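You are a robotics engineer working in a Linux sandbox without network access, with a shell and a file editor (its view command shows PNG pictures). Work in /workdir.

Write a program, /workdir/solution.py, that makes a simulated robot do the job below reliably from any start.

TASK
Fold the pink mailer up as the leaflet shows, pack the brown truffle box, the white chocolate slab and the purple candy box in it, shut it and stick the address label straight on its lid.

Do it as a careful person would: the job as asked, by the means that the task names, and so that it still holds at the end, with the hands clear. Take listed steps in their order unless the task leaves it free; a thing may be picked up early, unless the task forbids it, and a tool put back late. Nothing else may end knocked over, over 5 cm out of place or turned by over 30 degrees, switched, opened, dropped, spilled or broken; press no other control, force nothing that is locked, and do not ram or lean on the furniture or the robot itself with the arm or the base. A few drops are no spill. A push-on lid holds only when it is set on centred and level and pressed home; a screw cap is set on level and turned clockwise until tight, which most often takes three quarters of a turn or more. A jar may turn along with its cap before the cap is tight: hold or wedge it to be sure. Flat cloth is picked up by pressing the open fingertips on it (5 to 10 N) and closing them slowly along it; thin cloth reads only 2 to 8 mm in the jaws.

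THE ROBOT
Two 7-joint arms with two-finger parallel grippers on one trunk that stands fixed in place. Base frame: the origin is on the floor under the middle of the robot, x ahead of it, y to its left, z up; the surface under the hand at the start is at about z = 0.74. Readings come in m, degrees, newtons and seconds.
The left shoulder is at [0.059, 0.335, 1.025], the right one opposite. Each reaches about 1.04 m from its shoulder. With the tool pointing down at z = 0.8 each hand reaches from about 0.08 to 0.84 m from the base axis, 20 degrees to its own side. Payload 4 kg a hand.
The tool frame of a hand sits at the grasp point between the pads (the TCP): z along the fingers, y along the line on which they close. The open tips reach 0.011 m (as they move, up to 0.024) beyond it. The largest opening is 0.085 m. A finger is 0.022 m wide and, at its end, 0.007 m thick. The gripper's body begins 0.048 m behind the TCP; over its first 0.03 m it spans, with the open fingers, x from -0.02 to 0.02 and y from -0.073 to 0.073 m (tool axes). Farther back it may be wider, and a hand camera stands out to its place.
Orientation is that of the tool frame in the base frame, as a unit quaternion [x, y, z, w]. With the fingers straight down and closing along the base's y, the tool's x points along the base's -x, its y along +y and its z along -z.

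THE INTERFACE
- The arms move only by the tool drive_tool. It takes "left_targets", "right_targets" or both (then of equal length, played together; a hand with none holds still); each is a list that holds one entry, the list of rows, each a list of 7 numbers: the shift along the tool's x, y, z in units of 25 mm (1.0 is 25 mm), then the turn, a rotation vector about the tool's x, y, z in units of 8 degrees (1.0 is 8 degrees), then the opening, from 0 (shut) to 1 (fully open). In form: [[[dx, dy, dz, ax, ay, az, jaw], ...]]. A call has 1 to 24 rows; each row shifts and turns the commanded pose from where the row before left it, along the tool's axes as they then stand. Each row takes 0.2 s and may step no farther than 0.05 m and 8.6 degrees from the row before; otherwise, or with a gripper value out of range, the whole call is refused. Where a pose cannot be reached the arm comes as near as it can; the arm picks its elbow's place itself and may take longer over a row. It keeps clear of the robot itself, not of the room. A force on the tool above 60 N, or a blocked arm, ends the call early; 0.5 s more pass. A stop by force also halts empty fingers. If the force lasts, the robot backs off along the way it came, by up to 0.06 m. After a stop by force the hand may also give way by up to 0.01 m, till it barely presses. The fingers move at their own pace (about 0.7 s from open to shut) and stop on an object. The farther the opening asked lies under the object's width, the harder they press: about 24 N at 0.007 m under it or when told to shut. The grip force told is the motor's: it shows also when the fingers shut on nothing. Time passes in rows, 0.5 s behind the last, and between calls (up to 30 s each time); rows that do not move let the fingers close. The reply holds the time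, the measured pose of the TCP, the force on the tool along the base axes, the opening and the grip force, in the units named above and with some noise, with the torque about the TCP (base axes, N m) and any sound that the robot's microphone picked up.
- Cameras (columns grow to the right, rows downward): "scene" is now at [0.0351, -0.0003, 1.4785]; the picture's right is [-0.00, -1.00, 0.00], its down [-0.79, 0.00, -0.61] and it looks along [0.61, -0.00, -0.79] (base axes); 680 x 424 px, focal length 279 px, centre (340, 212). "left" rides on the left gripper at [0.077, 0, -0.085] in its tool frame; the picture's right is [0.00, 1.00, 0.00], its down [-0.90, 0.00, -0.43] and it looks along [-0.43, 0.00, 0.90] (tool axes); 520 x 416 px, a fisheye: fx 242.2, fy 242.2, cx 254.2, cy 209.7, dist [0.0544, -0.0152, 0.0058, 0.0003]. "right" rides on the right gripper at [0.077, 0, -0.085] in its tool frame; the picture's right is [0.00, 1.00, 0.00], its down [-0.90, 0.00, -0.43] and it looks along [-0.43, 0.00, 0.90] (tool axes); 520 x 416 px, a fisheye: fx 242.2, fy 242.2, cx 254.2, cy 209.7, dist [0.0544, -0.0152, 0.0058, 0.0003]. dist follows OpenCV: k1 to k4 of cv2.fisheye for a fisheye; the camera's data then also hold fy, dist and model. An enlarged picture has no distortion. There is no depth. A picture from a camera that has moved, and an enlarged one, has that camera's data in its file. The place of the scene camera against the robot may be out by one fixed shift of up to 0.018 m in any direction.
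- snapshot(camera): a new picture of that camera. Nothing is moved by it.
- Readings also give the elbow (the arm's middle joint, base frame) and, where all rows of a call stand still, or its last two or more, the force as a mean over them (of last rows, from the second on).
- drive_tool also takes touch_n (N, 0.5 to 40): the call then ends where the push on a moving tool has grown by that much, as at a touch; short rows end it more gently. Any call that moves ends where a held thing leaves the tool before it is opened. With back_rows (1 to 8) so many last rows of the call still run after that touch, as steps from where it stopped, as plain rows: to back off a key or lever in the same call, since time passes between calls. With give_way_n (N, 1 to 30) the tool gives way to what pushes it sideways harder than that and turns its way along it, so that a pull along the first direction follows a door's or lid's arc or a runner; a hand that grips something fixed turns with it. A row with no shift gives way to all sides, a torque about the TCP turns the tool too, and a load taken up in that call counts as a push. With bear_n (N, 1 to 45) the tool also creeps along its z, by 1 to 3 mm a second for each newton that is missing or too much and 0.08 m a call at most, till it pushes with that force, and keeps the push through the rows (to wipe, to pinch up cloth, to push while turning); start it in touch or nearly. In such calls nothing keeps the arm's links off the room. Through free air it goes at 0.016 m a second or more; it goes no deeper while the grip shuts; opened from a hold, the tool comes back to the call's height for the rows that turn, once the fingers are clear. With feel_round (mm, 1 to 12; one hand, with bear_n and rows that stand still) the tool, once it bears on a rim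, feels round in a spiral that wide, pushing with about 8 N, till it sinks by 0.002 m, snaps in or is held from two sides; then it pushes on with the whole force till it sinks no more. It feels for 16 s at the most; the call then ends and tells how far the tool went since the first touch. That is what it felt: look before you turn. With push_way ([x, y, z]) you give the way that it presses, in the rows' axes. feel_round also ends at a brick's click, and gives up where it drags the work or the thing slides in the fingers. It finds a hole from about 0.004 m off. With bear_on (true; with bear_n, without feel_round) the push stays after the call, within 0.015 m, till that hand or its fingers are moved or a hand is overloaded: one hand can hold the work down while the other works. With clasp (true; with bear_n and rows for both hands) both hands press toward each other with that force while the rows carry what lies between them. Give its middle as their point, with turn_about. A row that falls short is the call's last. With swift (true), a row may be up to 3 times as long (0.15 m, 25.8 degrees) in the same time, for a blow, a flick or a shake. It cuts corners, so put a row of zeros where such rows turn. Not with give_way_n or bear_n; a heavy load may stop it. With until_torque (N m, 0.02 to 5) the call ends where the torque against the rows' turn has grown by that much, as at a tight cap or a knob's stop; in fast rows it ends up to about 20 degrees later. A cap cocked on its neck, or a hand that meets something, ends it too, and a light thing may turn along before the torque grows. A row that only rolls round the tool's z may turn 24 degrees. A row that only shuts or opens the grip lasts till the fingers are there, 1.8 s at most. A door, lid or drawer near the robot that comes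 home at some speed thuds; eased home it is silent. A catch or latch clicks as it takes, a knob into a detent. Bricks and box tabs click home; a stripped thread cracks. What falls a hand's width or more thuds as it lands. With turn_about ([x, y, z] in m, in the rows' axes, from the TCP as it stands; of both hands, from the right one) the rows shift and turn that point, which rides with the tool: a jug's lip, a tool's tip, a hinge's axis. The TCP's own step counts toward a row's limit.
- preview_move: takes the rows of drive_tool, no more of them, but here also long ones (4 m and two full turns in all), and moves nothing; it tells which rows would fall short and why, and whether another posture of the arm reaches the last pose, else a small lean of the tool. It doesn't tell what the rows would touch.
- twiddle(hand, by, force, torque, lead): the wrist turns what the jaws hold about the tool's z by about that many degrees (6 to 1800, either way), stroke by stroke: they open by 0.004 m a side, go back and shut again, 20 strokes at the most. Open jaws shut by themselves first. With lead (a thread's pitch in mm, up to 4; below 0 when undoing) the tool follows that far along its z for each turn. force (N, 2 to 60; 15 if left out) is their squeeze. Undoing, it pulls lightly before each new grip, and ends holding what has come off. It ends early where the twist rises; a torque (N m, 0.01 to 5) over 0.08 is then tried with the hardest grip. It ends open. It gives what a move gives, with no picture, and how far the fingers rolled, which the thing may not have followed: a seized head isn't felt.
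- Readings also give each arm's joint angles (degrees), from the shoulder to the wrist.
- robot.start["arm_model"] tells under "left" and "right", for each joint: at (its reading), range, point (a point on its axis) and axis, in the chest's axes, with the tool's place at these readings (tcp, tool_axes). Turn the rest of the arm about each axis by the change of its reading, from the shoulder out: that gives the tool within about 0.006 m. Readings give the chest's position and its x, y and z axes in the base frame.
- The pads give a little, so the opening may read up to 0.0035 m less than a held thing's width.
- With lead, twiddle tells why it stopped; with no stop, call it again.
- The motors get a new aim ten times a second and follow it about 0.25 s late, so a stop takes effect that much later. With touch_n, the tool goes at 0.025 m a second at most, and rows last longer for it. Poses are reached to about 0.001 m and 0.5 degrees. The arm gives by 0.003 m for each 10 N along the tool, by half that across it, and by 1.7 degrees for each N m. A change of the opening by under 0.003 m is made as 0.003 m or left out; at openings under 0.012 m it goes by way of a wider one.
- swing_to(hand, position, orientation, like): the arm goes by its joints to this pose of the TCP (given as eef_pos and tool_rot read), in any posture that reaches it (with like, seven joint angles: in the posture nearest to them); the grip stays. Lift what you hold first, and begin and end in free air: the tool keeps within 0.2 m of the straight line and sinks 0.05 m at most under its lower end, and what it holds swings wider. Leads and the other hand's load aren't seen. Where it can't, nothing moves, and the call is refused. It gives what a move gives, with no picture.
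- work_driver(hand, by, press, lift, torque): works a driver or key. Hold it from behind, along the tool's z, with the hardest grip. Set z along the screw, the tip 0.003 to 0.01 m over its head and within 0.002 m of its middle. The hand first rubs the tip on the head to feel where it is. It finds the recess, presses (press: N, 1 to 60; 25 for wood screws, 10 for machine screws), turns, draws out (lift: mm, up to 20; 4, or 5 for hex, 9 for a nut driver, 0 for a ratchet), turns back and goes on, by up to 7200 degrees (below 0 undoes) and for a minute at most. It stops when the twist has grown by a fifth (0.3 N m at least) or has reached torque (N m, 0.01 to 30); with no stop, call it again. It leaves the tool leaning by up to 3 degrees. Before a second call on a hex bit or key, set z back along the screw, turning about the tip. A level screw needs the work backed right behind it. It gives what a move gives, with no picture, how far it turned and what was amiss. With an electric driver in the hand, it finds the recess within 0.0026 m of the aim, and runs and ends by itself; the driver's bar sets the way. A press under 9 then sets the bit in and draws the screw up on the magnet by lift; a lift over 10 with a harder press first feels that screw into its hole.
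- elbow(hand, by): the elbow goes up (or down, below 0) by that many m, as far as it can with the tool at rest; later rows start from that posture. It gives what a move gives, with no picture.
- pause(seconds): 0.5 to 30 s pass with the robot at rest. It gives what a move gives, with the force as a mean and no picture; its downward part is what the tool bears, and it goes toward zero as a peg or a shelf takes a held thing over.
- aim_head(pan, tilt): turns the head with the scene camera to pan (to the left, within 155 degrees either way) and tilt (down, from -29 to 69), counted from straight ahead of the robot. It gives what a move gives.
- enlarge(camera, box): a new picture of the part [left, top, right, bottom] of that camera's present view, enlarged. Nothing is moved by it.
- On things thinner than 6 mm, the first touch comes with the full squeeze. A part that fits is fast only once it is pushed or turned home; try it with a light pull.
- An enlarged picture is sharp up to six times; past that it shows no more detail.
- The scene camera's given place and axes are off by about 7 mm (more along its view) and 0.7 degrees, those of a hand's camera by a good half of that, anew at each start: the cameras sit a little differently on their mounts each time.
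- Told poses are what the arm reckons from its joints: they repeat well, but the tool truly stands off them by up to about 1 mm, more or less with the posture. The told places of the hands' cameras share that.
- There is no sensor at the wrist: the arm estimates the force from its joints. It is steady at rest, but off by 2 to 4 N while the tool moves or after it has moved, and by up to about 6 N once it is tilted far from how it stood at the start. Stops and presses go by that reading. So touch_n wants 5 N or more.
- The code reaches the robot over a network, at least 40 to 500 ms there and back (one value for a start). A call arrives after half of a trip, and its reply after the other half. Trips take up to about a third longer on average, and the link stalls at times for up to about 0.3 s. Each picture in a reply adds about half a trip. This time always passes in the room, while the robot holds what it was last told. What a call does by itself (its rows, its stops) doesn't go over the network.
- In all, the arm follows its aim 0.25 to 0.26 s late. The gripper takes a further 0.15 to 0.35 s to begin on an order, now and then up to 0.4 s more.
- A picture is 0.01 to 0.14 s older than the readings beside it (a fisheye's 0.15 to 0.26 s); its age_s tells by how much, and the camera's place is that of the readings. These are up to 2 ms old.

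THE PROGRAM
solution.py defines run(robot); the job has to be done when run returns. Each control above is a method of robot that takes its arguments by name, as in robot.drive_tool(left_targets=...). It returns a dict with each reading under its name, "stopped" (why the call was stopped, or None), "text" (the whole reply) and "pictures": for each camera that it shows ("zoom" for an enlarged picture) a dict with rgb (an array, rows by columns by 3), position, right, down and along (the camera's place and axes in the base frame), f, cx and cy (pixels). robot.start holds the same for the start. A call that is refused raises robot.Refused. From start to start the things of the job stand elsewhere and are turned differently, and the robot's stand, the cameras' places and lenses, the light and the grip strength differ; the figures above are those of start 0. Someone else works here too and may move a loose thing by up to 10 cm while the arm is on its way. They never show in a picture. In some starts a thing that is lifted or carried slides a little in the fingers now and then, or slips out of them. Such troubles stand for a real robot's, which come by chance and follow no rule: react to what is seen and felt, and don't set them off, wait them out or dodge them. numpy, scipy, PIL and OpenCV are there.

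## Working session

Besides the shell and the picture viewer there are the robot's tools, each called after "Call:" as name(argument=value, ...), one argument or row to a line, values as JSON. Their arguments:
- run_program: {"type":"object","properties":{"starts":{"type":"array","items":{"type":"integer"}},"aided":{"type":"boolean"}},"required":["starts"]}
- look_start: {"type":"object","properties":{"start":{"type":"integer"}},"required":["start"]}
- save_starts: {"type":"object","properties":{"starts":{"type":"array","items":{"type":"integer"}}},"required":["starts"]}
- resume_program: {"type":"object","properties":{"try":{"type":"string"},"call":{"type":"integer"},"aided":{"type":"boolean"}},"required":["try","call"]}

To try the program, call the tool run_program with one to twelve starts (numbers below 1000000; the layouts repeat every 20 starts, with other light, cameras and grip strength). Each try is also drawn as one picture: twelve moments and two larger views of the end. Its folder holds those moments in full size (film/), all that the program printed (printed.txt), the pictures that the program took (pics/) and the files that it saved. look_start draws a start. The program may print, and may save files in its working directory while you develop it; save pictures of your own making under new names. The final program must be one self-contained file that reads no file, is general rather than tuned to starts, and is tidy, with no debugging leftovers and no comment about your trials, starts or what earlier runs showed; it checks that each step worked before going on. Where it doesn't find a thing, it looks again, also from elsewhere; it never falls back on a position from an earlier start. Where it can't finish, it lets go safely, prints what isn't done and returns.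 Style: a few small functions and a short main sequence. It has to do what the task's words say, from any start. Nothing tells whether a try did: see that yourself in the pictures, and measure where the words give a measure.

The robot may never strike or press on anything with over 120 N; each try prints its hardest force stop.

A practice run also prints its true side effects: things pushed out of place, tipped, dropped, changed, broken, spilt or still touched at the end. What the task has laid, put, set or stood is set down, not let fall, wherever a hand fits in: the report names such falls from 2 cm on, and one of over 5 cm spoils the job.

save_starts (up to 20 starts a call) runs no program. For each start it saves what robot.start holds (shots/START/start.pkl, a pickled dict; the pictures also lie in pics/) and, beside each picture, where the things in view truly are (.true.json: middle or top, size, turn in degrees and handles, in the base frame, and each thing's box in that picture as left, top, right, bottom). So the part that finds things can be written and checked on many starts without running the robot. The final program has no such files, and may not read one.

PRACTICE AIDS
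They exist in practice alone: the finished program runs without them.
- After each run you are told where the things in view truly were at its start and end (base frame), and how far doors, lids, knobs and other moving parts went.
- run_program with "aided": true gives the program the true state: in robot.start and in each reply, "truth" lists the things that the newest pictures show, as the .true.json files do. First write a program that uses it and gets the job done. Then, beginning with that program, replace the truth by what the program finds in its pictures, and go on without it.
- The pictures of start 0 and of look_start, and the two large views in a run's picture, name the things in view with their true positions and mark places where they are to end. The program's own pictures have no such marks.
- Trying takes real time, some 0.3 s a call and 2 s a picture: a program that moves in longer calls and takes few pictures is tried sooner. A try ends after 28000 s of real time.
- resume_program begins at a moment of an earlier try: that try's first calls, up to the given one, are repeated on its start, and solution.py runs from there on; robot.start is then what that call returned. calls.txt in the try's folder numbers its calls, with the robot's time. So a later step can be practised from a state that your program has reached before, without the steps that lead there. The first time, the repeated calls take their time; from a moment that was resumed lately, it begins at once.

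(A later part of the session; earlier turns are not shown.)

```bash
cd /workdir && cat src/b_fold.py
```

```text
# The mailer's frame: origin under the middle of its floor, x toward the lid, y to the left.
CARD = 0.003
HALF_X, HALF_Y = 0.0565, 0.093        # hinges round the floor
WALL, BACK, LID, FLAP = 0.0625, 0.0635, 0.109, 0.056
OUTER, RIM, INNER = 0.063, 0.007, 0.061
EAR_Y, WING_Y = 0.090, 0.082
SCOOP = 0.05                          # opening while one finger works on an edge

HOME = Frame((0, 0, 0), 0)

# Room that the card, and a hand at work on it, take on the board: rectangles (x0, y0, x1, y1).
BLANK = [(-0.1, -0.14, 0.116, 0.14), (-0.057, -0.227, 0.057, 0.227), (0.12, -0.135, 0.21, 0.135),
         (0.2, -0.078, 0.285, 0.078)]
FLAP_ROOM = BLANK + [(0.28, 0.03, 0.335, 0.06), (-0.16, -0.12, -0.1, 0.0)]
SIDE_ROOM = {"left": [(-0.057, -0.227, 0.057, 0.227), (-0.035, 0.2, -0.005, 0.278), (-0.11, 0.09, 0.11, 0.19),
                      (0.03, -0.24, 0.13, -0.09)],
             "right": [(-0.057, -0.227, 0.057, 0.1), (-0.05, -0.36, 0.01, -0.2), (-0.11, -0.31, 0.13, -0.09)]}


class Hinge(Frame):
    """A level crease: x runs out along the flat panel; lean is outward, roll is +-90 (jaws across it)."""

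    def __init__(self, box, x, y, outward, roll):
        super().__init__(box.point(x, y, CARD / 2), box.yaw + outward)
        self.roll = roll

    def at(self, xz, lean, width, spot=(0, 0, TIP)):
        return self.pose((xz[0], 0, xz[1]), attitude(self.roll, lean), width, spot)

    def pad(self, xz, lean, depth=0.0, width=SCOOP, finger=1):
        """The pad of the outer finger (or the inner one, -1) at xz, that far up from its tip."""
        return self.at(xz, lean, width, (0, -finger * np.sign(self.roll) * width / 2, finger_reach(width) - depth))

    def pinch(self, angle, radius=0.03, width=0.0, base=(0, 0)):
        return self.at(base + polar(radius, angle), 90 - angle, width)

    def behind(self, angle, lean, gap=0.0, radius=0.05):
        """The shut fingertip against the outside of the panel, when that stands at this angle."""
        back, up = (np.interp(angle, [90, 170], ends) for ends in ([0.0075, 0.002], [0.005, 0.001]))
        return self.at(polar(radius, angle) + polar(back + gap, angle - 90), lean, 0, (0, 0, TIP - up))


def polar(radius, deg):
    return radius * unit(deg)[:2]


def stay(pose, seconds):
    return [pose] * round(seconds / 0.2)


def fly(arms, ways):
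    """Quick moves through free air."""
    return arms.move({hand: [*way, way[-1]] for hand, way in ways.items()}, step=0.1, swift=True)


def raised(pose, by):
    return (pose[0] + (0, 0, by), *pose[1:])


def parked(hand):
    side = SIDE[hand]
    return vec(0.52, 0.40 * side, 0.97), attitude(135 * side), None


def pressing(pose):
    """The rows that bring a shut fingertip down on the card and load it."""
    return [raised(pose, z) for z in (0.012, 0.002, -0.008)]


def let_go(arms, hand, back=0.045):
    return [*stay((None, None, 0.03), 0.8), arms.backed(hand, back)]


def roomy(scene, shape, x, y, yaw, turns=(0,), poses=()):
    """The place near a wanted one where a shape keeps clear of the things about and the hands reach their poses."""
    things, shape = scene.obstacles(), np.array(shape)

    def cost(box):
        local = box.local(things)[:, None, :2]
        clear = np.maximum(shape[:, :2] - local, local - shape[:, 2:]).max(axis=2).min()
        short = sum(strain(hand, box.point(*wrist_at(pose))) + 3 * max(0, scene.middle[0] - 0.212 - box.point(*pose[0])[0])
                    + max(0, box.point(*wrist_at(pose))[0] - scene.middle[0] - 0.2)
                    for hand, pose in poses)
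        return np.linalg.norm(box.origin[:2] - (x, y)) + 0.002 * abs(box.yaw - yaw) + 4 * short - 12 * min(clear, 0.012)
    shifts = np.arange(-0.1, 0.101, 0.01)
    return min((Frame((x + dx, y + dy, scene.top), yaw + by) for dx in shifts for dy in shifts for by in turns), key=cost)


def way_to(scene, shape, box, goal):
    """Places by which the card slides and turns to a goal."""
    count = int(abs(goal.yaw - box.yaw) / 15) + 2
    return [roomy(scene, shape, *(box.origin + t * (goal.origin - box.origin))[:2], box.yaw + t * (goal.yaw - box.yaw))
            for t in np.arange(1, count) / count] + [goal]


def lift_edge(arms, hand, hinge, length, push, hold=None):
    """Pushes on a flat panel's edge and takes it up by friction, which leaves it bent up."""
    floor, reach = -CARD / 2 - 0.001, length - push
    start = hinge.pad((length + 0.007, floor), 8)
    arms.move({hand: [raised(start, z) for z in (0.009, 0.003, 0)], **({other(hand): pressing(hold)} if hold else {})})
    arms.go(hand, hinge.pad((reach, floor), 8),
            *[hinge.pad(polar(reach, t) * (1, 1.05) - (0, CARD / 2), 8) for t in (5, 10, 16, 23, 30, 37, 44, 51)], step=0.007)
    arms.log("lift")  #dev


def scoop(arms, hand, hinge, length, angle):
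    """Gets a finger under a lifted panel, raises it to an angle and pinches it."""
    lean = max(90 - angle - 2, 20)
    under = [hinge.pad(polar(length - 0.0025, t), max(min(lean, 78 - t), 90 - angle - 2), np.interp(t, [20, 70], [0.014, 0.026]))
             for t in np.linspace(20, angle - 12, 2 + (angle > 60) * 3)]
    arms.go(hand, hinge.pad((length - 0.011, 0.044), 14), hinge.pad((length + 0.008, 0.028), (14 + lean) / 2),
            hinge.pad((length + 0.005, 0.006), lean), *under,
            hinge.pinch(angle, length - 0.028, 0.02), *stay(hinge.pinch(angle, length - 0.028), 0.6), step=0.02)
    arms.log("pinch")  #dev
    return arms.width(hand) > 0.0015


def take_edge(arms, hand, hinge, length, push, angle, what, hold=None):
    """Takes a flat panel up by its edge into a pinch, while the other hand holds the card down."""
    start = hinge.pad((length + 0.007, 0), 8)
    for more in (0, 0.004, 0.007):
        fly(arms, {hand: [raised(start, 0.07), raised(start, 0.03)], **({other(hand): [raised(hold, 0.02)]} if hold and not more else {})})
        lift_edge(arms, hand, hinge, length, push + more, None if more else hold)
        if scoop(arms, hand, hinge, length, angle):
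            return
        arms.go(hand, arms.backed(hand, 0.05, SCOOP))
    raise Failed("no hold on " + what)


def side_hold(box, x, y):
    """The right hand's shut tip on the near side panel, leaning out, and toward the lid if it is short of room."""
    poses = [box.pose((x, y, 0), attitude(-90, lean, toward), 0) for lean, toward in ((26, 90), (28, 70), (31, 55))]
    return min(poses, key=lambda pose: strain("right", wrist_at(pose)))


def swung_lid(box, wall, lid, flap):
    """The hand that pinches the flap, for angles of the back wall, the lid and the flap."""
    return Hinge(box, HALF_X, 0.05, 0, 90).pinch(wall + lid + flap, FLAP - 0.028, 0, polar(BACK, wall) + polar(LID, wall + lid))


def turn_blank(arms, scene, box):
    """Raises the front wall, and by it turns the blank till its lid lies to the left."""
    box = Frame(box.origin, 90 + wrap(box.yaw - 90))
    hand = min(HANDS[::-1], key=lambda hand: strain(hand, wrist_at(Hinge(box, -HALF_X, 0, 180, 90).pad((WALL, 0), 20)))
               + 0.01 * (hand == "right" and not -20 < box.yaw < 120))
    roll = min((-90, 90), key=lambda roll: max(abs(yaw + 180 + roll - 360 * (hand == "right" or roll > 0) - 150 * SIDE[hand])
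                                               for yaw in (box.yaw, 90)))
    holder, y = other(hand), 0.03 * SIDE[hand]
    toward = box.yaw + np.clip(wrap(90 * SIDE[holder] - box.yaw), -90, 90)
    hold = box.point(0.01, y, 0) + 0.01 * unit(toward), attitude(toward, 47, toward), 0
    hinge = Hinge(box, -HALF_X, y, 180, roll)
    start = hinge.pad((WALL + 0.007, 0), 8)
    arms.expect("FW LFE RFE")  #dev
    fly(arms, {holder: [raised(hold, 0.12)], hand: [raised(start, 0.15)]})
    take_edge(arms, hand, hinge, WALL, 0.011, 76, "the front wall", hold)
    fly(arms, {holder: [arms.backed(holder, 0.06), parked(holder)]})
    poses = [("left", swung_lid(HOME, 92, 10, -2)), ("right", HOME.pose((-0.015, 0.15, 0), attitude(-90, 28, 70))),
             ("right", front_grip(HOME, 62, 0, 0.06)), (hand, Hinge(HOME, -HALF_X, y, 180, roll).pinch(88))]
    goal = roomy(scene, FLAP_ROOM, 0.55, scene.middle[1] - 0.06, 90, (-30, -20, -10, 0, 10, 20), poses)
    places = way_to(scene, BLANK, box, goal)
    arms.expect_none(places, BLANK)  #dev

    def pinch(place, angle):
        return Hinge(place, -HALF_X, y, 180, roll).pinch(angle, WALL - 0.028)
    arms.go(hand, pinch(box, 104), *[pinch(place, 104) for place in places], *stay(pinch(goal, 104), 2.6 - 0.4 * len(places)),
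            pinch(goal, 88), *stay((None, None, 0.03), 0.8), raised(pinch(goal, 88)[:2] + (0.03,), 0.06), step=0.03)
    arms.log("turned")  #dev
    return Frame(goal.point(0.015, 0, 0), goal.yaw)


def raise_back(arms, box):
    """Takes the lid up by its flap, then creases the back wall so far over that it stays upright."""
    y, hold = 0.05, side_hold(box, -0.015, 0.15)
    flap, back = Hinge(box, HALF_X + BACK + LID, y, 0, 90), Hinge(box, HALF_X, y, 0, 90)
    start = flap.pad((FLAP + 0.007, 0), 8)
    arms.expect("TF L BW LLW RLW LBE RBE", FW=60)  #dev
    fly(arms, {"right": [raised(hold, 0.10)], "left": [raised(start, 0.12)]})
    take_edge(arms, "left", flap, FLAP, 0.012, 48, "the flap", hold)
    arms.go("left", *[swung_lid(box, 92 * t, 10 * min(1, 4 * t), 48 - 50 * t) for t in np.linspace(0, 1, 13)[1:]],
            *stay(swung_lid(box, 92, 10, -2), 2.0))
    arms.log("swing")  #dev
    arms.sweep((60,75,92), "right")  #dev
    arms.go("left", *[swung_lid(box, wall, 10, 0) for wall in (82, 73, 64)], *stay((None, None, 0.03), 0.8))
    arms.expect("", BW=56, TF=10)  #dev
    fly(arms, {"left": [arms.backed("left", 0.05), back.at((0.23, 0.2), 45, 0), back.at((0.17, 0.095), 63, 0)]})
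    arms.log("rest1")  #dev

    def behind(angle, gap=0.0):
        return back.behind(angle, np.interp(angle, [60, 90, 140, 170], [64, 52, 26, 10]), gap, np.interp(angle, [70, 125], [0.059, 0.05]))
    arms.sweep(range(60, 171, 10), "right")  #dev
    arms.go("left", behind(55, 0.01), *[behind(t) for t in (*range(60, 140, 10), *range(140, 169, 4))])
    arms.log("peak")  #dev
    peak = 178
    arms.go("left", *[behind(t) for t in np.linspace(168, peak, 7)], *stay(behind(peak), 3.4))
    arms.log("held")  #dev
    arms.go("left", *[behind(t) for t in np.linspace(peak, 90, 7)[1:]], back.at((0.08, 0.08), 50, 0))
    arms.log("rest")  #dev
    arms.expect("", BW=90, L=0, FW=50, LBE=-42, RBE=-42)  #dev


def front_grip(box, angle=90, width=0.0, back=0.0):
    """The right hand on the front wall, on its own side of the notch and leaning to that side."""
    R = turn((0, 1, 0), angle - 90) @ attitude(-90, 23, -90)
    x, z = polar(0.038, angle)
    return box.pose(vec(-HALF_X - x, -0.048, z + CARD / 2) - back * R[:, 2], R, width)


def side_grip(box, hand="left", width=0.0, x=-0.025, z=0.026, lean=12):
    """A hand astride the double wall on its side."""
    return box.pose((x, SIDE[hand] * (HALF_Y - RIM / 2), z), attitude(0, lean, 180), width)


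def slide_for(arms, scene, box, worker, grip):
    """Slides the box in one hand's grip to where the other hand has room to work."""
    side, hand = SIDE[worker], other(worker)
    poses = [(hand, grip(HOME)), (worker, HOME.pose((0.02, 0.06 * side, 0.02), attitude(0, 34, 145 * side))),
             (worker, HOME.pose((-0.09, 0.12 * side, 0.02), attitude(0, 20, 90 * side))),
             (worker, HOME.pose((-0.02, 0.08 * side, 0.1), attitude(0, 14, -90 * side))), (worker, side_grip(HOME, worker, 0, 0.03, 0.02, 40))]
    goal = roomy(scene, SIDE_ROOM[worker], 0.45, scene.middle[1] + 0.04 - 0.045 * side, 3 * side, (0, 9 * side, -6 * side), poses)
    shape = BLANK[:2] if worker == "left" else SIDE_ROOM[worker][:1]
    places = way_to(scene, shape, box, goal)
    arms.expect_none(places, shape)  #dev
    arms.go(hand, *[grip(place) for place in places], raised(grip(goal), -0.009), step=0.03)
    arms.log("carried")  #dev
    return goal


def take_front(arms, scene, box):
    """Pinches the front wall, stands it up and turns the box by it till the lid is at the far side."""
    fly(arms, {"left": [box.pose((0.24, 0.06, 0.16), attitude(90, 25, 0), 0)],
               "right": [arms.backed("right", 0.07), *[front_grip(box, 62, 0.04, back) for back in (0.08, 0.045)]]})
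    arms.settle("left", parked("left"))
    arms.expect("FW")  #dev
    arms.go("right", front_grip(box, 62, 0.04), *stay(front_grip(box, 62), 1.0))
    arms.log("pinch")  #dev
    if not 0.0015 < arms.width("right") < 0.005:
        raise Failed("no hold on the front wall")
    return slide_for(arms, scene, box, "left", front_grip)


def take_side(arms, scene, box):
    """Takes the box over by its finished left wall and makes room for the right hand."""
    arms.expect("FW LOW LWT LIW LFE LBE RFE RBE")  #dev
    arms.go("left", *stay(side_grip(box), 0.8))
    arms.log("astride")  #dev
    if not 0.007 < arms.width("left") < 0.013:
        raise Failed("no hold on the left wall")
    release(arms, box, "right")
    return slide_for(arms, scene, box, "right", side_grip)


def release(arms, box, hand):
    """Opens a hand that holds a wall and takes it up and out to its side."""
    side = SIDE[hand]
    arms.expect("FW LFE LBE RFE RBE LOW LWT LIW ROW RWT RIW")  #dev
    arms.go(hand, arms.shifted(hand, (0, 0, 0.009)), *stay((None, None, 0.025), 0.6), arms.backed(hand, 0.04), arms.backed(hand, 0.085))
    fly(arms, {hand: [box.pose((-0.04, 0.18 * side, 0.13), attitude(20 * side, 20, 100 * side), 0)]})


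def fold_ears(arms, box, hand):
    """Turns in the two ears on a hand's side, each so far that it springs back to a right angle."""
    side = SIDE[hand]

    def behind(end, angle):
        along, across = turn((0, 0, end * side), angle) @ (0, side, 0), turn((0, 0, end * side), angle) @ (end, 0, 0)
        c, s = np.abs(unit(angle)[:2])
        p = vec(end * HALF_X, side * EAR_Y, 0.023) + np.interp(angle, [30, 80], [0.043, 0.038]) * along + (CARD / 2 + 0.011 * c + 0.0065 * s) * across
        lean, toward = (np.interp(angle, [70, 110, 160], v) for v in ([44, 38, 34], [92, 125, 145])) if end > 0 else (20, 90)
        return box.pose(p, attitude(12 * side, lean, toward * side), 0, (0, 0, TIP - 0.004))

    def at(x, y, z, lean, toward=90, roll=12):
        return box.pose((x, y * side, z), attitude(roll * side, lean, toward * side), 0)
    c = hand[0].upper()  #dev
    arms.expect("FW")  #dev
    fly(arms, {hand: [at(0.04, 0.2, 0.14, 30, 90, 25), at(0.115, 0.16, 0.1, 40, 85, 12)]})
    arms.go(hand, at(0.115, 0.125, 0.065, 43, 85), at(0.115, 0.11, 0.022, 43, 85))
    arms.expect(f"FW {c}BE")  #dev
    arms.go(hand, *[behind(1, t) for t in np.linspace(-20, 172, 10)])
    arms.log("ear", [hand])  #dev
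    arms.go(hand, *stay(behind(1, 168), 2.6), *[behind(1, t) for t in (120, 90, 60)], at(0, 0.16, 0.045, 25), at(-0.1, 0.165, 0.035, 20))
    arms.expect(f"FW {c}FE", **{c + "BE": 88})  #dev
    arms.go(hand, *[behind(-1, t) for t in np.linspace(-35, 160, 10)])
    arms.log("ear", [hand])  #dev
    arms.go(hand, *stay(behind(-1, 160), 2.2), *[behind(-1, t) for t in (120, 90, 60)], at(0, 0.15, 0.05, 22))
    arms.expect("FW", **{c + "FE": 88})  #dev
    arms.log("eared", [hand])  #dev


def side_hinge(box, hand, y=HALF_Y):
    side = SIDE[hand]
    return Hinge(box, -0.02, side * y, 90 * side, -90 * side)


def raise_side(arms, box, hand):
    """Takes a side panel up by its edge and creases its outer wall."""
    inner, outer = side_hinge(box, hand, HALF_Y + OUTER + RIM), side_hinge(box, hand)
    c = hand[0].upper()  #dev
    arms.expect(f"FW {c}IW {c}WT {c}OW")  #dev
    take_edge(arms, hand, inner, INNER, 0.009, 48, "a side wall")

    def swung(wall, panel):
        return outer.pinch(panel, INNER - 0.028, 0, polar(OUTER + RIM - 0.004 * min(1, wall / 30), wall))
    arms.go(hand, *[swung(t, np.interp(t, [0, 45, 90], [48, 82, 94])) for t in np.linspace(0, 88, 11)[1:]],
            *stay(swung(88, 94), 1.0), swung(75, 86), swung(60, 76), *stay((None, None, 0.03), 0.8))
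    arms.log("up", [hand])  #dev
    arms.go(hand, arms.backed(hand, 0.045))
    arms.expect(f"FW {c}IW", **{c + "OW": 45, c + "IW": 18})  #dev


def roll_side(arms, box, hand):
    """Rolls a raised side wall over the ears and squeezes it; tells whether it lies double."""
    outer = side_hinge(box, hand)
    c = hand[0].upper()  #dev
    arms.go(hand, outer.at((0.1, 0.14), 20, 0), outer.at((0.12, 0.07), 45, 0), outer.behind(35, 52, 0.008))
    arms.expect(f"FW {c}IW {c}WT {c}OW {c}FE")  #dev

    def inner_pad(*way):
        return [outer.pad((x, z), lean, 0, width, -1) for x, z, lean, width in way]
    arms.go(hand, *[outer.behind(t, np.interp(t, [40, 90], [52, 20])) for t in (45, 55, 65, 75, 85, 90)],
            *inner_pad((0.007, 0.06, 22, 0.012), (0.007, 0.066, 22, 0.03), (0.007, 0.072, 22, 0.045), (0.007, 0.076, 22, 0.05),
                       (0.007, 0.078, 22, 0.05)))
    arms.log("outer", [hand])  #dev
    arms.go(hand, *inner_pad((-0.008, 0.088, 26, 0.05), (-0.025, 0.088, 30, 0.05), (-0.038, 0.076, 30, 0.05),
                             (-0.042, 0.062, 22, 0.049), (-0.041, 0.044, 13, 0.045), (-0.036, 0.027, 5, 0.039),
                             (-0.032, 0.014, 0, 0.035)), step=0.01)
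    arms.log("down", [hand])  #dev
    for start in (0.035, 0.026, 0.022):
        # the fingers rise as they shut, which lifts the tabs over the floor
        arms.go(hand, *[outer.at((0.002 - max(width, 0.011) / 2, z), 0, width) for width, z in
                        zip(np.linspace(start, 0, 7), np.linspace(0.014, 0.028, 7))], outer.at((-RIM / 2, 0.028), 0, 0),
                *stay(outer.at((-RIM / 2, 0.021), 0, 0), 0.4))
        arms.log("squeeze", [hand])  #dev
        if arms.width(hand) < 0.012:
            return True
        arms.go(hand, *stay((None, None, 0.028), 0.6), outer.at((-0.012, 0.014), 0, 0.028))
    return False


def latch_side(arms, box, hand):
    """Guides the rolled wall between the fingers and presses on its rim with the palm; tells whether its tabs click."""
    def leant(z, width):
        return side_grip(box, hand, width, 0.03, z, 40)
    c = hand[0].upper()  #dev
    arms.expect(f"FW {c}IW {c}WT {c}OW {c}FE {c}BE", **{c + "OW": 90, c + "IW": 90, c + "WT": 90})  #dev
    clicks = arms.clicks
    arms.go(hand, *stay((None, None, 0.015), 0.4), side_grip(box, hand, 0.015, 0.005, 0.026, 20))
    for width in (0.0095, 0.0088, 0.0099, 0.008):
        arms.go(hand, *stay(leant(0.028, 0.015), 0.6), *stay(leant(0.026, width), 0.8),
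                *[leant(z, width) for z in (0.016, 0.01, 0.004, -0.001, -0.006, -0.006)])
        arms.log("palm", [hand])  #dev
        arms.clicks += arms.fake  #dev
        if arms.clicks > clicks:
            break
    arms.go(hand, leant(0.01, width), *stay(leant(0.024, 0.025), 0.4), side_grip(box, hand, 0.025))
    return arms.clicks > clicks


def fold_side(arms, scene, box, hand):
    fold_ears(arms, box, hand)
    box = scene.find_box(box)
    raise_side(arms, box, hand)
    for attempt in range(2):
        box = scene.find_box(box)
        if roll_side(arms, box, hand) and latch_side(arms, box, hand):
            return box
        arms.go(hand, *stay((None, None, 0.03), 0.6), arms.shifted(hand, (0, 0, 0.09)))
    raise Failed("a side wall did not lock")


def fold_box(arms, scene):
    box = turn_blank(arms, scene, scene.find_box())
    fly(arms, {"left": [viewing("left", box.point(0.1, 0, 0), box.yaw + 90, 0.34)], "right": [parked("right")]})
    box = scene.find_box(box, "turned")
    raise_back(arms, box)
    box = fold_side(arms, scene, scene.find_box(take_front(arms, scene, scene.find_box(box))), "left")
    box = fold_side(arms, scene, scene.find_box(take_side(arms, scene, box)), "right")
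    release(arms, box, "right")
    fly(arms, {"right": [parked("right")]})
    goal = Frame((0.47, scene.middle[1], scene.top), 0)
    arms.go("left", side_grip(box), side_grip(goal), step=0.03)
    box = scene.find_box(goal)
    release(arms, box, "left")
    return box
```

```bash
cd /workdir && cat src/c_pack.py src/d_shut.py src/e_label.py
```

```text
# What is packed: size, and where it comes to lie across the mailer.
ITEMS = {"brown truffle box": ((0.09, 0.04, 0.019), -0.053), "white chocolate slab": ((0.085, 0.04, 0.016), 0.053),
         "purple candy box": ((0.06, 0.042, 0.019), 0.0)}
ITEM_X = 0.005
GRIP_Z = 0.008                        # height of the fingertips' middle over the underside of a held item


def item_grip(item, lean, width, up=0.0):
    return item.pose((0, 0, GRIP_Z + up), attitude(0, lean, 180), width, (0, 0, finger_reach(0.04)))


def beside(box, width=None):
    """Where the left hand passes between the items and the open mailer."""
    return box.pose((-0.01, 0.22, 0.15), attitude(0, 5, 180), width)


def choose_grip(box, item):
    """The way round and the lean in which an item is easy to take, with the camera clear of the raised lid."""
    def cost(choice):
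        pose = item_grip(*choice, 0)
        x, y, _ = box.local(pose[0] + pose[1] @ (0.08, 0, -0.125))
        clear = np.hypot(max(abs(x - 0.07) - 0.02, 0), max(abs(y) - 0.135, 0))
        roll = split_attitude("left", pose[1])[1]
        return (10 * strain("left", wrist_at(raised(pose, 0.06)), 0.36, 0.66) + 10 * max(0, 0.07 - clear) + 0.004 * choice[1]
                + 0.0005 * abs(roll) + 0.03 * max(-10 - roll, roll - 240, 0))
    return min(((Frame(item.origin, item.yaw + flip), lean) for flip in (0, 180) for lean in (14, 21, 28)), key=cost)


def take_item(arms, scene, box, name):
    """Picks an item up across its width; gives the hand's lean."""
    width = ITEMS[name][0][1]
    item, lean = choose_grip(box, scene.find_item(name))
    fly(arms, {"left": [beside(box, OPEN), item_grip(item, lean, OPEN, 0.12)]})
    arms.keep("left", "item%d" % list(ITEMS).index(name))  #dev
    item = scene.find_item(name, item)
    arms.ignore(name)  #dev
    arms.go("left", *[item_grip(item, lean, width + 0.012, up) for up in (0.04, 0.015, 0)], *stay((None, None, width - 0.008), 0.8))
    arms.log("took", ["left"])  #dev
    arms.go("left", item_grip(item, lean, None, 0.02), item_grip(item, lean, None, 0.12), carrying=True)
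    return lean


def put_item(arms, box, name, lean):
    """Sets the held item down on the mailer's floor and pushes it to its place."""
    (_, width, _), y = ITEMS[name]
    side = np.sign(y)
    spot = Frame(box.point(ITEM_X, 0.018 * side, CARD), box.yaw)
    arms.go("left", beside(box), box.pose((-0.02, 0.1, 0.13), attitude(0, lean, 180)), item_grip(spot, lean, None, 0.09), carrying=True)
    arms.keep("left", "held%d" % list(ITEMS).index(name))  #dev
    arms.go("left", *[item_grip(spot, lean, None, up) for up in (0.05, 0.015, 0.004, -0.001)], carrying=True)
    arms.log("set", ["left"])  #dev
    arms.go("left", *stay((None, None, width + 0.007), 0.8), item_grip(spot, lean, None, 0.03))
    if side:
        def finger(y, z):
            return box.pose((ITEM_X, y, z), attitude(0, 14, 180), 0)
        arms.go("left", *stay(finger(-0.018 * side, 0.04), 0.6), finger(-0.018 * side, 0.009))
        arms.go("left", finger(y - side * (width / 2 + 0.0075), 0.009), finger(0.01 * side, 0.012), step=0.012)
    arms.go("left", item_grip(spot, 14, None, 0.08), box.pose((-0.02, 0.04, 0.14), attitude(0, 14, 180)))
    arms.items()  #dev


def pack(arms, scene, box):
    for name in ITEMS:
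        lean = take_item(arms, scene, box, name)
        box = scene.find_box(box)
        put_item(arms, box, name, lean)
    return box


class Lid(Frame):
    """The lid, tilted forward from upright: z runs up it from its hinge, x out of its outer face."""

    def __init__(self, box, tilt):
        super().__init__(box.point(HALF_X + 0.001, 0, BACK + CARD / 2), box.yaw)
        self.R = self.R @ turn((0, 1, 0), -tilt)

    def flap_grip(self, width, back=0.0):
        R = turn((0, 1, 0), -10) @ attitude(-90, 22, -90)
        return self.pose(vec(-0.0035, 0, LID + 0.02) - back * R[:, 2], R, width)

    def wing(self, hand, angle, width=0.0, gap=0.0):
        """The front finger's tip against the outside of a wing that stands at this angle."""
        side = SIDE[hand]
        out, forward = polar(np.interp(angle, [100, 180], [0.04, 0.026]), angle) + polar(CARD / 2 + gap, angle - 90)
        spot = (0.011, side * (width / 2 + np.interp(angle, [80, 100], [0.0065, 0])), finger_reach(width))
        return self.pose((-forward, side * (WING_Y + out), 0.077), attitude(90 * side, 60, 90 * side), width, spot)

    def clamp(self, width=0.0, back=0.0):
        """The left hand round the lid and its folded wing."""
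        R = attitude(90, 60, 90)
        return self.pose(vec(-max(width - CARD, 0.002) / 2, WING_Y - 0.018, 0.068) - back * R[:, 2], R, width)

    def flap(self, angle, lean, radius=0.04, gap=0.0):
        """The right hand's shut tip against the outside of the flap; its wrist leans forward from the lid's plane."""
        up, forward = polar(radius, angle) + polar(CARD / 2 + gap, angle - 90)
        edge = np.interp(angle - lean, [75, 105], [0.011, -0.011])
        return self.pose((-forward, 0.042, LID + up), turn((0, 1, 0), -lean) @ attitude(0, 6, -90), 0, (edge, 0, TIP))

    def top(self, gap):
        """The right hand's shut tip on the lid, near its free edge."""
        return self.point(CARD / 2, -0.005, 0.09) + (0, 0, gap + 0.002), attitude(self.yaw, 8, self.yaw - 90), 0


def take_lid(arms, box):
    """Folds the left wing flat onto the lid and holds both, while the right hand steadies the flap."""
    lid = Lid(box, 0)
    arms.expect("", FW=90, BW=90, L=0, TF=10, **{c + k: 90 for c in "LR" for k in ("OW", "WT", "IW", "FE", "BE")})  #dev
    fly(arms, {"left": [box.pose((-0.02, 0.2, 0.19), attitude(50, 35, 90), 0.05), box.pose((0.06, 0.215, 0.17), attitude(85, 55, 90)), box.pose((0.095, 0.175, 0.155), attitude(90, 60, 90))],
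               "right": [lid.flap_grip(0.04, 0.12), lid.flap_grip(0.04, 0.06)]})
    arms.expect("TF")  #dev
    arms.move({"left": [lid.wing("left", 0, 0.05, 0.012)], "right": [lid.flap_grip(0.04), *stay(lid.flap_grip(0), 1.0), raised(lid.flap_grip(0), -0.006)]})
    arms.log("flap")  #dev
    arms.expect("TF LLW L")  #dev
    arms.go("left", *[lid.wing("left", t, 0.05) for t in (0, 15, 30, 45)])
    arms.log("w45")  #dev
    arms.go("left", *[lid.wing("left", t, 0.05) for t in (60, 75, 90, 105)])
    arms.log("w105")  #dev
    arms.go("left", *[lid.wing("left", t, w) for t, w in ((120, 0.042), (132, 0.034), (144, 0.026), (156, 0.018))], *stay(lid.clamp(), 1.0),
            raised(lid.clamp(), -0.006))
    arms.log("clamped")  #dev
    arms.go("right", lid.flap_grip(0), *stay((None, None, 0.03), 0.6), lid.flap_grip(0.03, 0.055))
    arms.log("let go")  #dev


def shut_lid(arms, box):
    lid = Lid(box, 0)
    arms.expect("LLW L", LLW=180)  #dev
    fly(arms, {"right": [lid.flap_grip(0, 0.06), raised(lid.flap(-10, 0, 0.045, 0.004), 0.025)]})
    arms.expect("LLW L TF")  #dev
    arms.go("right", *[lid.flap(t, np.interp(t, [60, 110], [0, 10]), 0.045)
                       for t in (-10, 10, 25, 40, 55, 70, 85, 100, 110, 110, 110, 110, 85, 60, 35)])
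    arms.log("frest")  #dev
    arms.expect("LLW L", TF=55)  #dev
    fly(arms, {"right": [box.pose((0.05, -0.06, 0.26), attitude(-60, 30, -90), 0), box.pose((0.085, -0.175, 0.165), attitude(-90, 60, -90), 0)]})
    arms.expect("LLW L RLW")  #dev
    arms.go("right", lid.wing("right", 0, 0, 0.012), *[lid.wing("right", t) for t in (0, 15, 30, 45)])
    arms.log("r45")  #dev
    arms.go("right", *[lid.wing("right", t) for t in (60, 75, 90, 105, 112)])
    arms.log("r112")  #dev
    arms.expect("LLW L RLW TF")  #dev
    arms.move({"left": [Lid(box, t).clamp() for t in range(0, 49, 6)], "right": [Lid(box, t).wing("right", 101) for t in range(0, 49, 6)]})
    arms.log("lowered")  #dev
    arms.expect("LLW L RLW", L=48, RLW=90, TF=55)  #dev
    lid = Lid(box, 48)
    arms.go("right", lid.wing("right", 90, 0, 0.015), lid.wing("right", 80, 0, 0.025))
    fly(arms, {"right": [box.pose((-0.03, -0.11, 0.17), attitude(-50, 30, -90), 0), raised(lid.flap(40, -32), 0.025)]})
    arms.log("at flap")  #dev
    arms.expect("LLW L RLW TF")  #dev
    arms.go("right", *[lid.flap(t, -28, r) for t, r in ((40, 0.04), (55, 0.04), (70, 0.04), (85, 0.038), (100, 0.036), (110, 0.034), (120, 0.032))])
    arms.log("f120")  #dev
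    arms.move({"left": [Lid(box, t).clamp() for t in (54, 60, 65, 69)],
               "right": [Lid(box, t).flap(a, 18 - t, r) for t, a, r in ((54, 120, 0.031), (60, 120, 0.029), (65, 117, 0.026), (69, 112, 0.022))]})
    arms.log("in")  #dev
    lid = Lid(box, 68)
    arms.go("right", lid.flap(100, -52, 0.016, 0.004), raised(lid.flap(100, -56, 0.016, 0.004), 0.035), lid.top(0.02), lid.top(0.003), lid.top(0))
    arms.log("on top")  #dev
    arms.go("left", *stay(lid.clamp(0.012), 0.6), *[lid.clamp(0.012, back) for back in (0.008, 0.016, 0.024, 0.032, 0.05)])
    arms.log("out")  #dev
    arms.go("left", box.pose((-0.02, 0.14, 0.12), attitude(60, 50, 100)), box.pose((0, 0.18, 0.16), attitude(50, 25, 100)))
    arms.go("right", *[Lid(box, t).top(0) for t in (72, 76, 80)])
    arms.log("80")  #dev
    arms.go("right", *[Lid(box, t).top(0) for t in (84, 88, 90)])
    arms.log("90")  #dev
    arms.go("right", *stay(Lid(box, 90).top(-0.008), 2.0))
    arms.log("pressed")  #dev
    arms.go("right", Lid(box, 90).top(0.002), Lid(box, 90).top(0.03), Lid(box, 90).top(0.08))
    arms.log("shut")  #dev


LABEL = (0.05, 0.07)


def label_grip(label, pitch, width, back=0.0, up=0.0):
    """The right hand on the label's near right corner, reaching in from the right."""
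    R = attitude(-190, 90 - pitch, -100)
    return label.pose(vec(-0.02, -0.024, up) - back * R[:, 2], R, width)
```

```bash
cd /workdir && cat dev/dbg.py dev/e5.py dev/e7_ok.py; cat lg.sh dev/aim.py
```

```text
# ---------------- development helpers (truth) ----------------
ZB=0.748; RESUME=None; VARIANTS={}
ITEMS_T=('brown truffle box','white chocolate slab','purple candy box')
def _proj(c,P):
    d=np.asarray(P,float)-c['position']; z=d@c['along']
    return np.stack([c['cx']+c['f']*(d@c['right'])/z,c['cy']+c['f']*(d@c['down'])/z],-1)
class Dev(Arms):
    def __init__(s,robot):
        s.T={}; s.fake=type(robot).__name__=='Fake'; s.ang={}; s.tr(robot.start); super().__init__(robot)
        if RESUME and not s.fake:
            for h,(p,q,w) in RESUME.items(): s.aim[h]=(vec(*p),Rotation.from_quat(q).as_matrix(),w)
        r=robot.snapshot(camera='scene'); s.tr(r); s.cam=r['pictures']['scene']; s.setM()
        s.key=tuple(np.round(s.T['brown truffle box']['centre'][:2],2)) if 'brown truffle box' in s.T else None
    def variant(s,**k):
        (n,v),=k.items(); v=VARIANTS.get(s.key,{}).get(n,v); print('variant',n,v); return v
    def note(s,r):
        super().note(r); s.tr(r)
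        if s.fake: return r
        open('aims.txt','a').write(repr((round(r['clock'],1),{h:(p.round(5).tolist(),Rotation.from_matrix(R).as_quat().round(6).tolist(),float(w)) for h,(p,R,w) in s.aim.items()}))+'\n')
        open('joints.txt','a').write('%.1f %s %s\n'%(r['clock'],np.round(r['left_joint angles']).astype(int).tolist(),np.round(r['right_joint angles']).astype(int).tolist()))
        notes=[l for l in r['text'].split('\n') if l and not l.startswith(('stops so far','clock','left_','right_','chest','head','left joints','right joints'))]
        if notes: s.out('NOTE t%.0f'%r['clock'],' | '.join(notes)[:260], [np.round(s.read[h+'_joint angles']).tolist() for h in HANDS if h+' hand out' in r['text']])
        return r
    def out(s,*a):
        if s.fake: print(*a)
        else: print(*a,file=open('log.txt','a'))
    def tr(s,r):
        s.now={t['name']:t for t in r.get('truth',[])}; s.T.update(s.now)
    def setM(s,expect=None):
        if s.fake and hasattr(s,'box'):
            s.box=expect or s.box; return s.box
        m=s.T['pink mailer']; yaw=wrap(m['yaw']+90)
        s.box=Frame((*m['centre'][:2],ZB),yaw); return s.box
    def see(s,tag='',at=(0.03,0,0.05),r=0.2):
        P=s.box.point(*at); u=_proj(s.cam,P); k=r*s.cam['f']/((P-s.cam['position'])@s.cam['along'])
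        s.tr(s.robot.enlarge(camera='scene',box=[int(u[0]-k),int(u[1]-k*.7),int(u[0]+k),int(u[1]+k*.7)]))
    def keep(s,cam,tag):
        r=s.robot.snapshot(camera=cam); s.tr(r)
        if not s.fake:
            import pickle; pickle.dump(dict(pic=r['pictures'][cam],T=dict(s.T),now=s.now,read={k:v for k,v in s.read.items() if k not in('pictures','truth')}),open(f'view_{tag}.pkl','wb'))
    def ignore(s,n):
        if s.fake: s.robot.off.add(n)
    def items(s):
        if s.fake: return
        m=s.T['pink mailer']; F=Frame(m['centre'],m['yaw']+90)
        s.out('items',[(n.split()[1],*np.round(F.local(s.T[n]['centre'])*1000).astype(int).tolist(),round(wrap(s.T[n]['yaw']-F.yaw,180)),s.T[n].get('tilt')) for n in ITEMS_T if n in s.T],'box',np.round(s.box.local(m['centre'])*1000),round(wrap(F.yaw-s.box.yaw),1))
    def snap(s,cam): s.tr(s.robot.snapshot(camera=cam))
    def log(s,tag,hands=HANDS):
        o=['%-8s'%tag,'t%.0f'%s.read['clock']]
        for h in hands:
            if np.linalg.norm(s.tip(h)-s.box.origin)<0.4: o+=[h[0],'%.0f,%.0f,%.0f'%tuple(s.box.local(s.tip(h))*1000),'F%.0f,%.0f,%.0f'%tuple(s.force(h)@s.box.R),'w%.1f'%(s.width(h)*1000)]
        m=s.now.get('pink mailer')
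        if m: o+=['| d%.0f,%.0f,%.0f'%tuple(s.box.local(m['centre'])*1000),'y%.0f'%wrap(m['yaw']+90-s.box.yaw),'tilt%s'%m.get('tilt')]
        o+=[''.join(w[0] for w in n.split()[2:]).upper()+'=%.0f'%t['now'] for n,t in sorted(s.now.items()) if 'now' in t and (abs(t['now'])>3 or 'back wall' in n)]
        l=s.now.get('pink mailer lid') or s.now.get('pink mailer left lid wing') or s.now.get('pink mailer right lid wing')
        if l and m and not any(x.startswith('BW') for x in o):
            q=Frame(m['centre'],m['yaw']+90).local(l['centre']); o+=['bw~%.0f'%np.degrees(np.arctan2(q[2],q[0]-.0565))]
        s.out(*[x for x in o if x!='tilt0'])
    def angle(s,k): return ([t['now'] for n,t in s.now.items() if 'now' in t and ''.join(w[0] for w in n.split()[2:]).upper()==k]+[0])[0]
    def expect(s,skip='',**ang):
        s.ang={**s.ang,**ang}; s.skip=skip
        if s.fake: s.robot.expect(s.box,s.ang,skip.split())
    def expect_none(s,places,shape):
        s.out('way',[(*np.round(p.origin[:2],3).tolist(),round(p.yaw)) for p in places[::max(1,len(places)-1)]])
        if s.fake: s.robot.pan={}; s.robot.slide(places,shape)
    def sweep(s,angles,hand):
        if s.fake:
            for b in angles: s.expect('TF L BW' if b>200 else '',BW=b,L=0); s.robot.check('sweep%d'%b,[hand])
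            s.expect('TF L BW LLW RLW LBE RBE')
class TrueScene:
    def __init__(s,arms):
        s.a=arms; s.top=ZB; T=arms.T
        s.middle=vec(*T['parcel board']['centre'][:2]) if 'parcel board' in T else vec(*T['address label']['centre'][:2])+(0.047,0.32)
    def obstacles(s):
        P=[(s.middle[0]+0.26,s.middle[1]+y,0) for y in np.arange(-.3,.3,.03)]; T=s.a.T
        for n in ITEMS_T:
            F=Frame(T[n]['centre'],T[n]['yaw']); P+=[F.point(x*T[n]['size'][0],y*T[n]['size'][1],0) for x in (-.5,0,.5) for y in (-.5,.5)]
        P+=[(s.middle[0]+.011+x,s.middle[1]-.32+y,0) for x in (-.06,-.03,0,.03,.06) for y in (-.06,-.03,0,.03,.06)]
        return np.array(P)
    def find_box(s,guess=None,tag=None):
        if tag: s.a.keep('left',tag)
        return s.a.setM(guess)
    def find_item(s,name,guess=None):
        t=s.a.T[name]; yaw=t['yaw'] if guess is None else guess.yaw+wrap(t['yaw']-guess.yaw,180)
        return Frame((*t['centre'][:2],ZB),yaw)
def survey(a):
    for h in HANDS: a.settle(h,parked(h))
    a.keep('scene','scene')
    fly(a,{'left':[viewing('left',vec(.53,-0.03,ZB),180,.38)]}); a.keep('left','wide')
    for h in ('left','right','scene'):
        if not a.fake and not all(n in a.T for n in (*ITEMS_T,'address label')): a.snap(h)
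    sc=TrueScene(a); box=a.setM()
    fly(a,{'left':[viewing('left',box.point(.06,0,0),20,.33)]}); a.keep('left','blank')
    return sc
def run(robot):
    a=Dev(robot); sc=survey(a)
    try:
        box=fold_box(a,sc); a.log('end'); a.expect('')
        fly(a,{'left':[viewing('left',box.point(0,0,.03),box.yaw+10,.27)]}); a.keep('left','open'); a.log('open')
        box=pack(a,sc,box)
        fly(a,{'left':[viewing('left',box.point(0,0,.03),box.yaw+10,.27)]}); a.keep('left','packed'); a.log('packed'); a.items()
    except Failed as e:
        print('FAILED',e)
def lab(a,tag,F):
    t=a.T['address label']; a.out('  label',tag,'t%.0f'%a.read['clock'],np.round(F.local(t['centre'])*1000,1),'yaw',wrap(t['yaw']+90-F.yaw),'tilt',t.get('tilt'),t.get('foot_top_z'),'address label' in a.now,'R',np.round(F.local(a.tip('right'))*1000),np.round(a.force('right')),'w%.1f'%(a.width('right')*1000),'feeder',a.T['label feeder']['centre'])
def run(robot):
    a=Dev(robot); sc=TrueScene(a)
    if a.fake:
        for h in HANDS: a.settle(h,parked(h))
        robot.off|=set(ITEMS_T); a.box=Frame((0.47,sc.middle[1],ZB),0)
        fly(a,{'left':[viewing('left',a.box.point(0,0,.03),10,.27)]})
    box=a.box
    a.expect("", FW=90, BW=90, L=0, TF=12, **{c + k: 90 for c in "LR" for k in ("OW", "WT", "IW", "FE", "BE")})
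    f=lambda y,z,w=0: box.pose((.0,y,z),attitude(0,20,-150),w)
    a.go('left',*stay(f(.03,.15),.8),f(.052,.06),f(.056,.03),f(.056,.016)); a.log('on slab')
    a.go('left',f(.034,.016),f(.034,.05),f(.03,.15),step=.015); a.items(); a.log('dragged')
    box=a.setM()
    take_lid(a,box)
    shut_lid(a,box); a.expect('',L=90,TF=90,LLW=90,RLW=90); box=a.setM()
    L=Frame((*a.T['address label']['centre'][:2],.8235),0); a.ignore('address label')
    fly(a,{'right':[raised(label_grip(L,50,.02,.05),.1),label_grip(L,10,.02,.05)]})
    a.go('right',label_grip(L,10,.02,.02),label_grip(L,10,.02)); lab(a,'round',L); a.see(at=box.local(L.origin),r=.1)
    a.go('right',*stay(label_grip(L,10,0),1.0)); lab(a,'pinched',L)
    for d in ((-.003,0,.005),(-.01,0,.012),(-.02,0,.025),(-.03,0,.05)):
        a.go('right',label_grip(Frame(L.point(*d),0),10,0),step=.01); lab(a,str(d),L)
        if d[2] in (.012,.05): a.see(at=box.local(L.point(*d)),r=.1)
    G=Frame(box.point(.002,-.018,.0668),box.yaw); a.expect('L')
    a.go('right',label_grip(G,28,0,0,.06),step=.03); lab(a,'over',G); a.see(at=(0,-.02,.09),r=.12)
    for up in (.03,.018,.009):
        a.go('right',label_grip(G,28,0,0,up),step=.01); lab(a,'up%.3f'%up,G)
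    a.see(at=(0,-.02,.07),r=.12)
    f=lambda x,y,z: G.pose((x,y,z),attitude(0,22,90),0)
    a.go('left',f(0,.024,.06),f(0,.024,.012),f(0,.024,-.004)); lab(a,'pressed',G); a.log('pressed')
    a.go('right',*stay(label_grip(G,28,.008,0,.012),.8)); lab(a,'opened',G); a.see(at=(0,-.02,.07),r=.12)
    for b in (.008,.018,.04):
        a.go('right',G.pose((-.02,-.024-b,.012),attitude(-190,62,-100)),step=.006); lab(a,'back%.3f'%b,G)
    a.see(at=(0,-.02,.07),r=.12)
    a.go('right',G.pose((-.02,-.15,.08),attitude(-180,40,-90)))
    a.go('left',f(0,-.03,-.004),f(0,-.03,.03),step=.01); lab(a,'wiped',G)
    fly(a,{'left':[viewing('left',box.point(0,0,.06),box.yaw+10,.2)]}); a.keep('left','labelled'); lab(a,'end',G); a.log('end')
    a.see(at=(0,-.02,.07),r=.12)
#!/bin/bash
cut -c1-220 runs/$1*/log.txt | sed 's/ [LR][BF]E=\(89\|90\)//g; s/ [LR]OW=\(89\|90\)//g; s/ [LR]\(IW\|WT\)=[0-9]*//g; s/ bw~[0-9]*//'
import sys,glob
# python3 dev/aim.py <run> <call>  -> appends the commanded poses at that call to solution.py
d=sorted(glob.glob('runs/'+sys.argv[1]+'*'))[-1]
t=[float(l.split()[1]) for l in open(d+'/calls.txt') if l.split()[0]==sys.argv[2]][0]
A=[eval(l) for l in open(d+'/aims.txt')]
a=[x for x in A if x[0]<=t+0.25][-1]
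open('solution.py','a').write('\nRESUME=%r\n'%a[1]); print(t,a[0])
```

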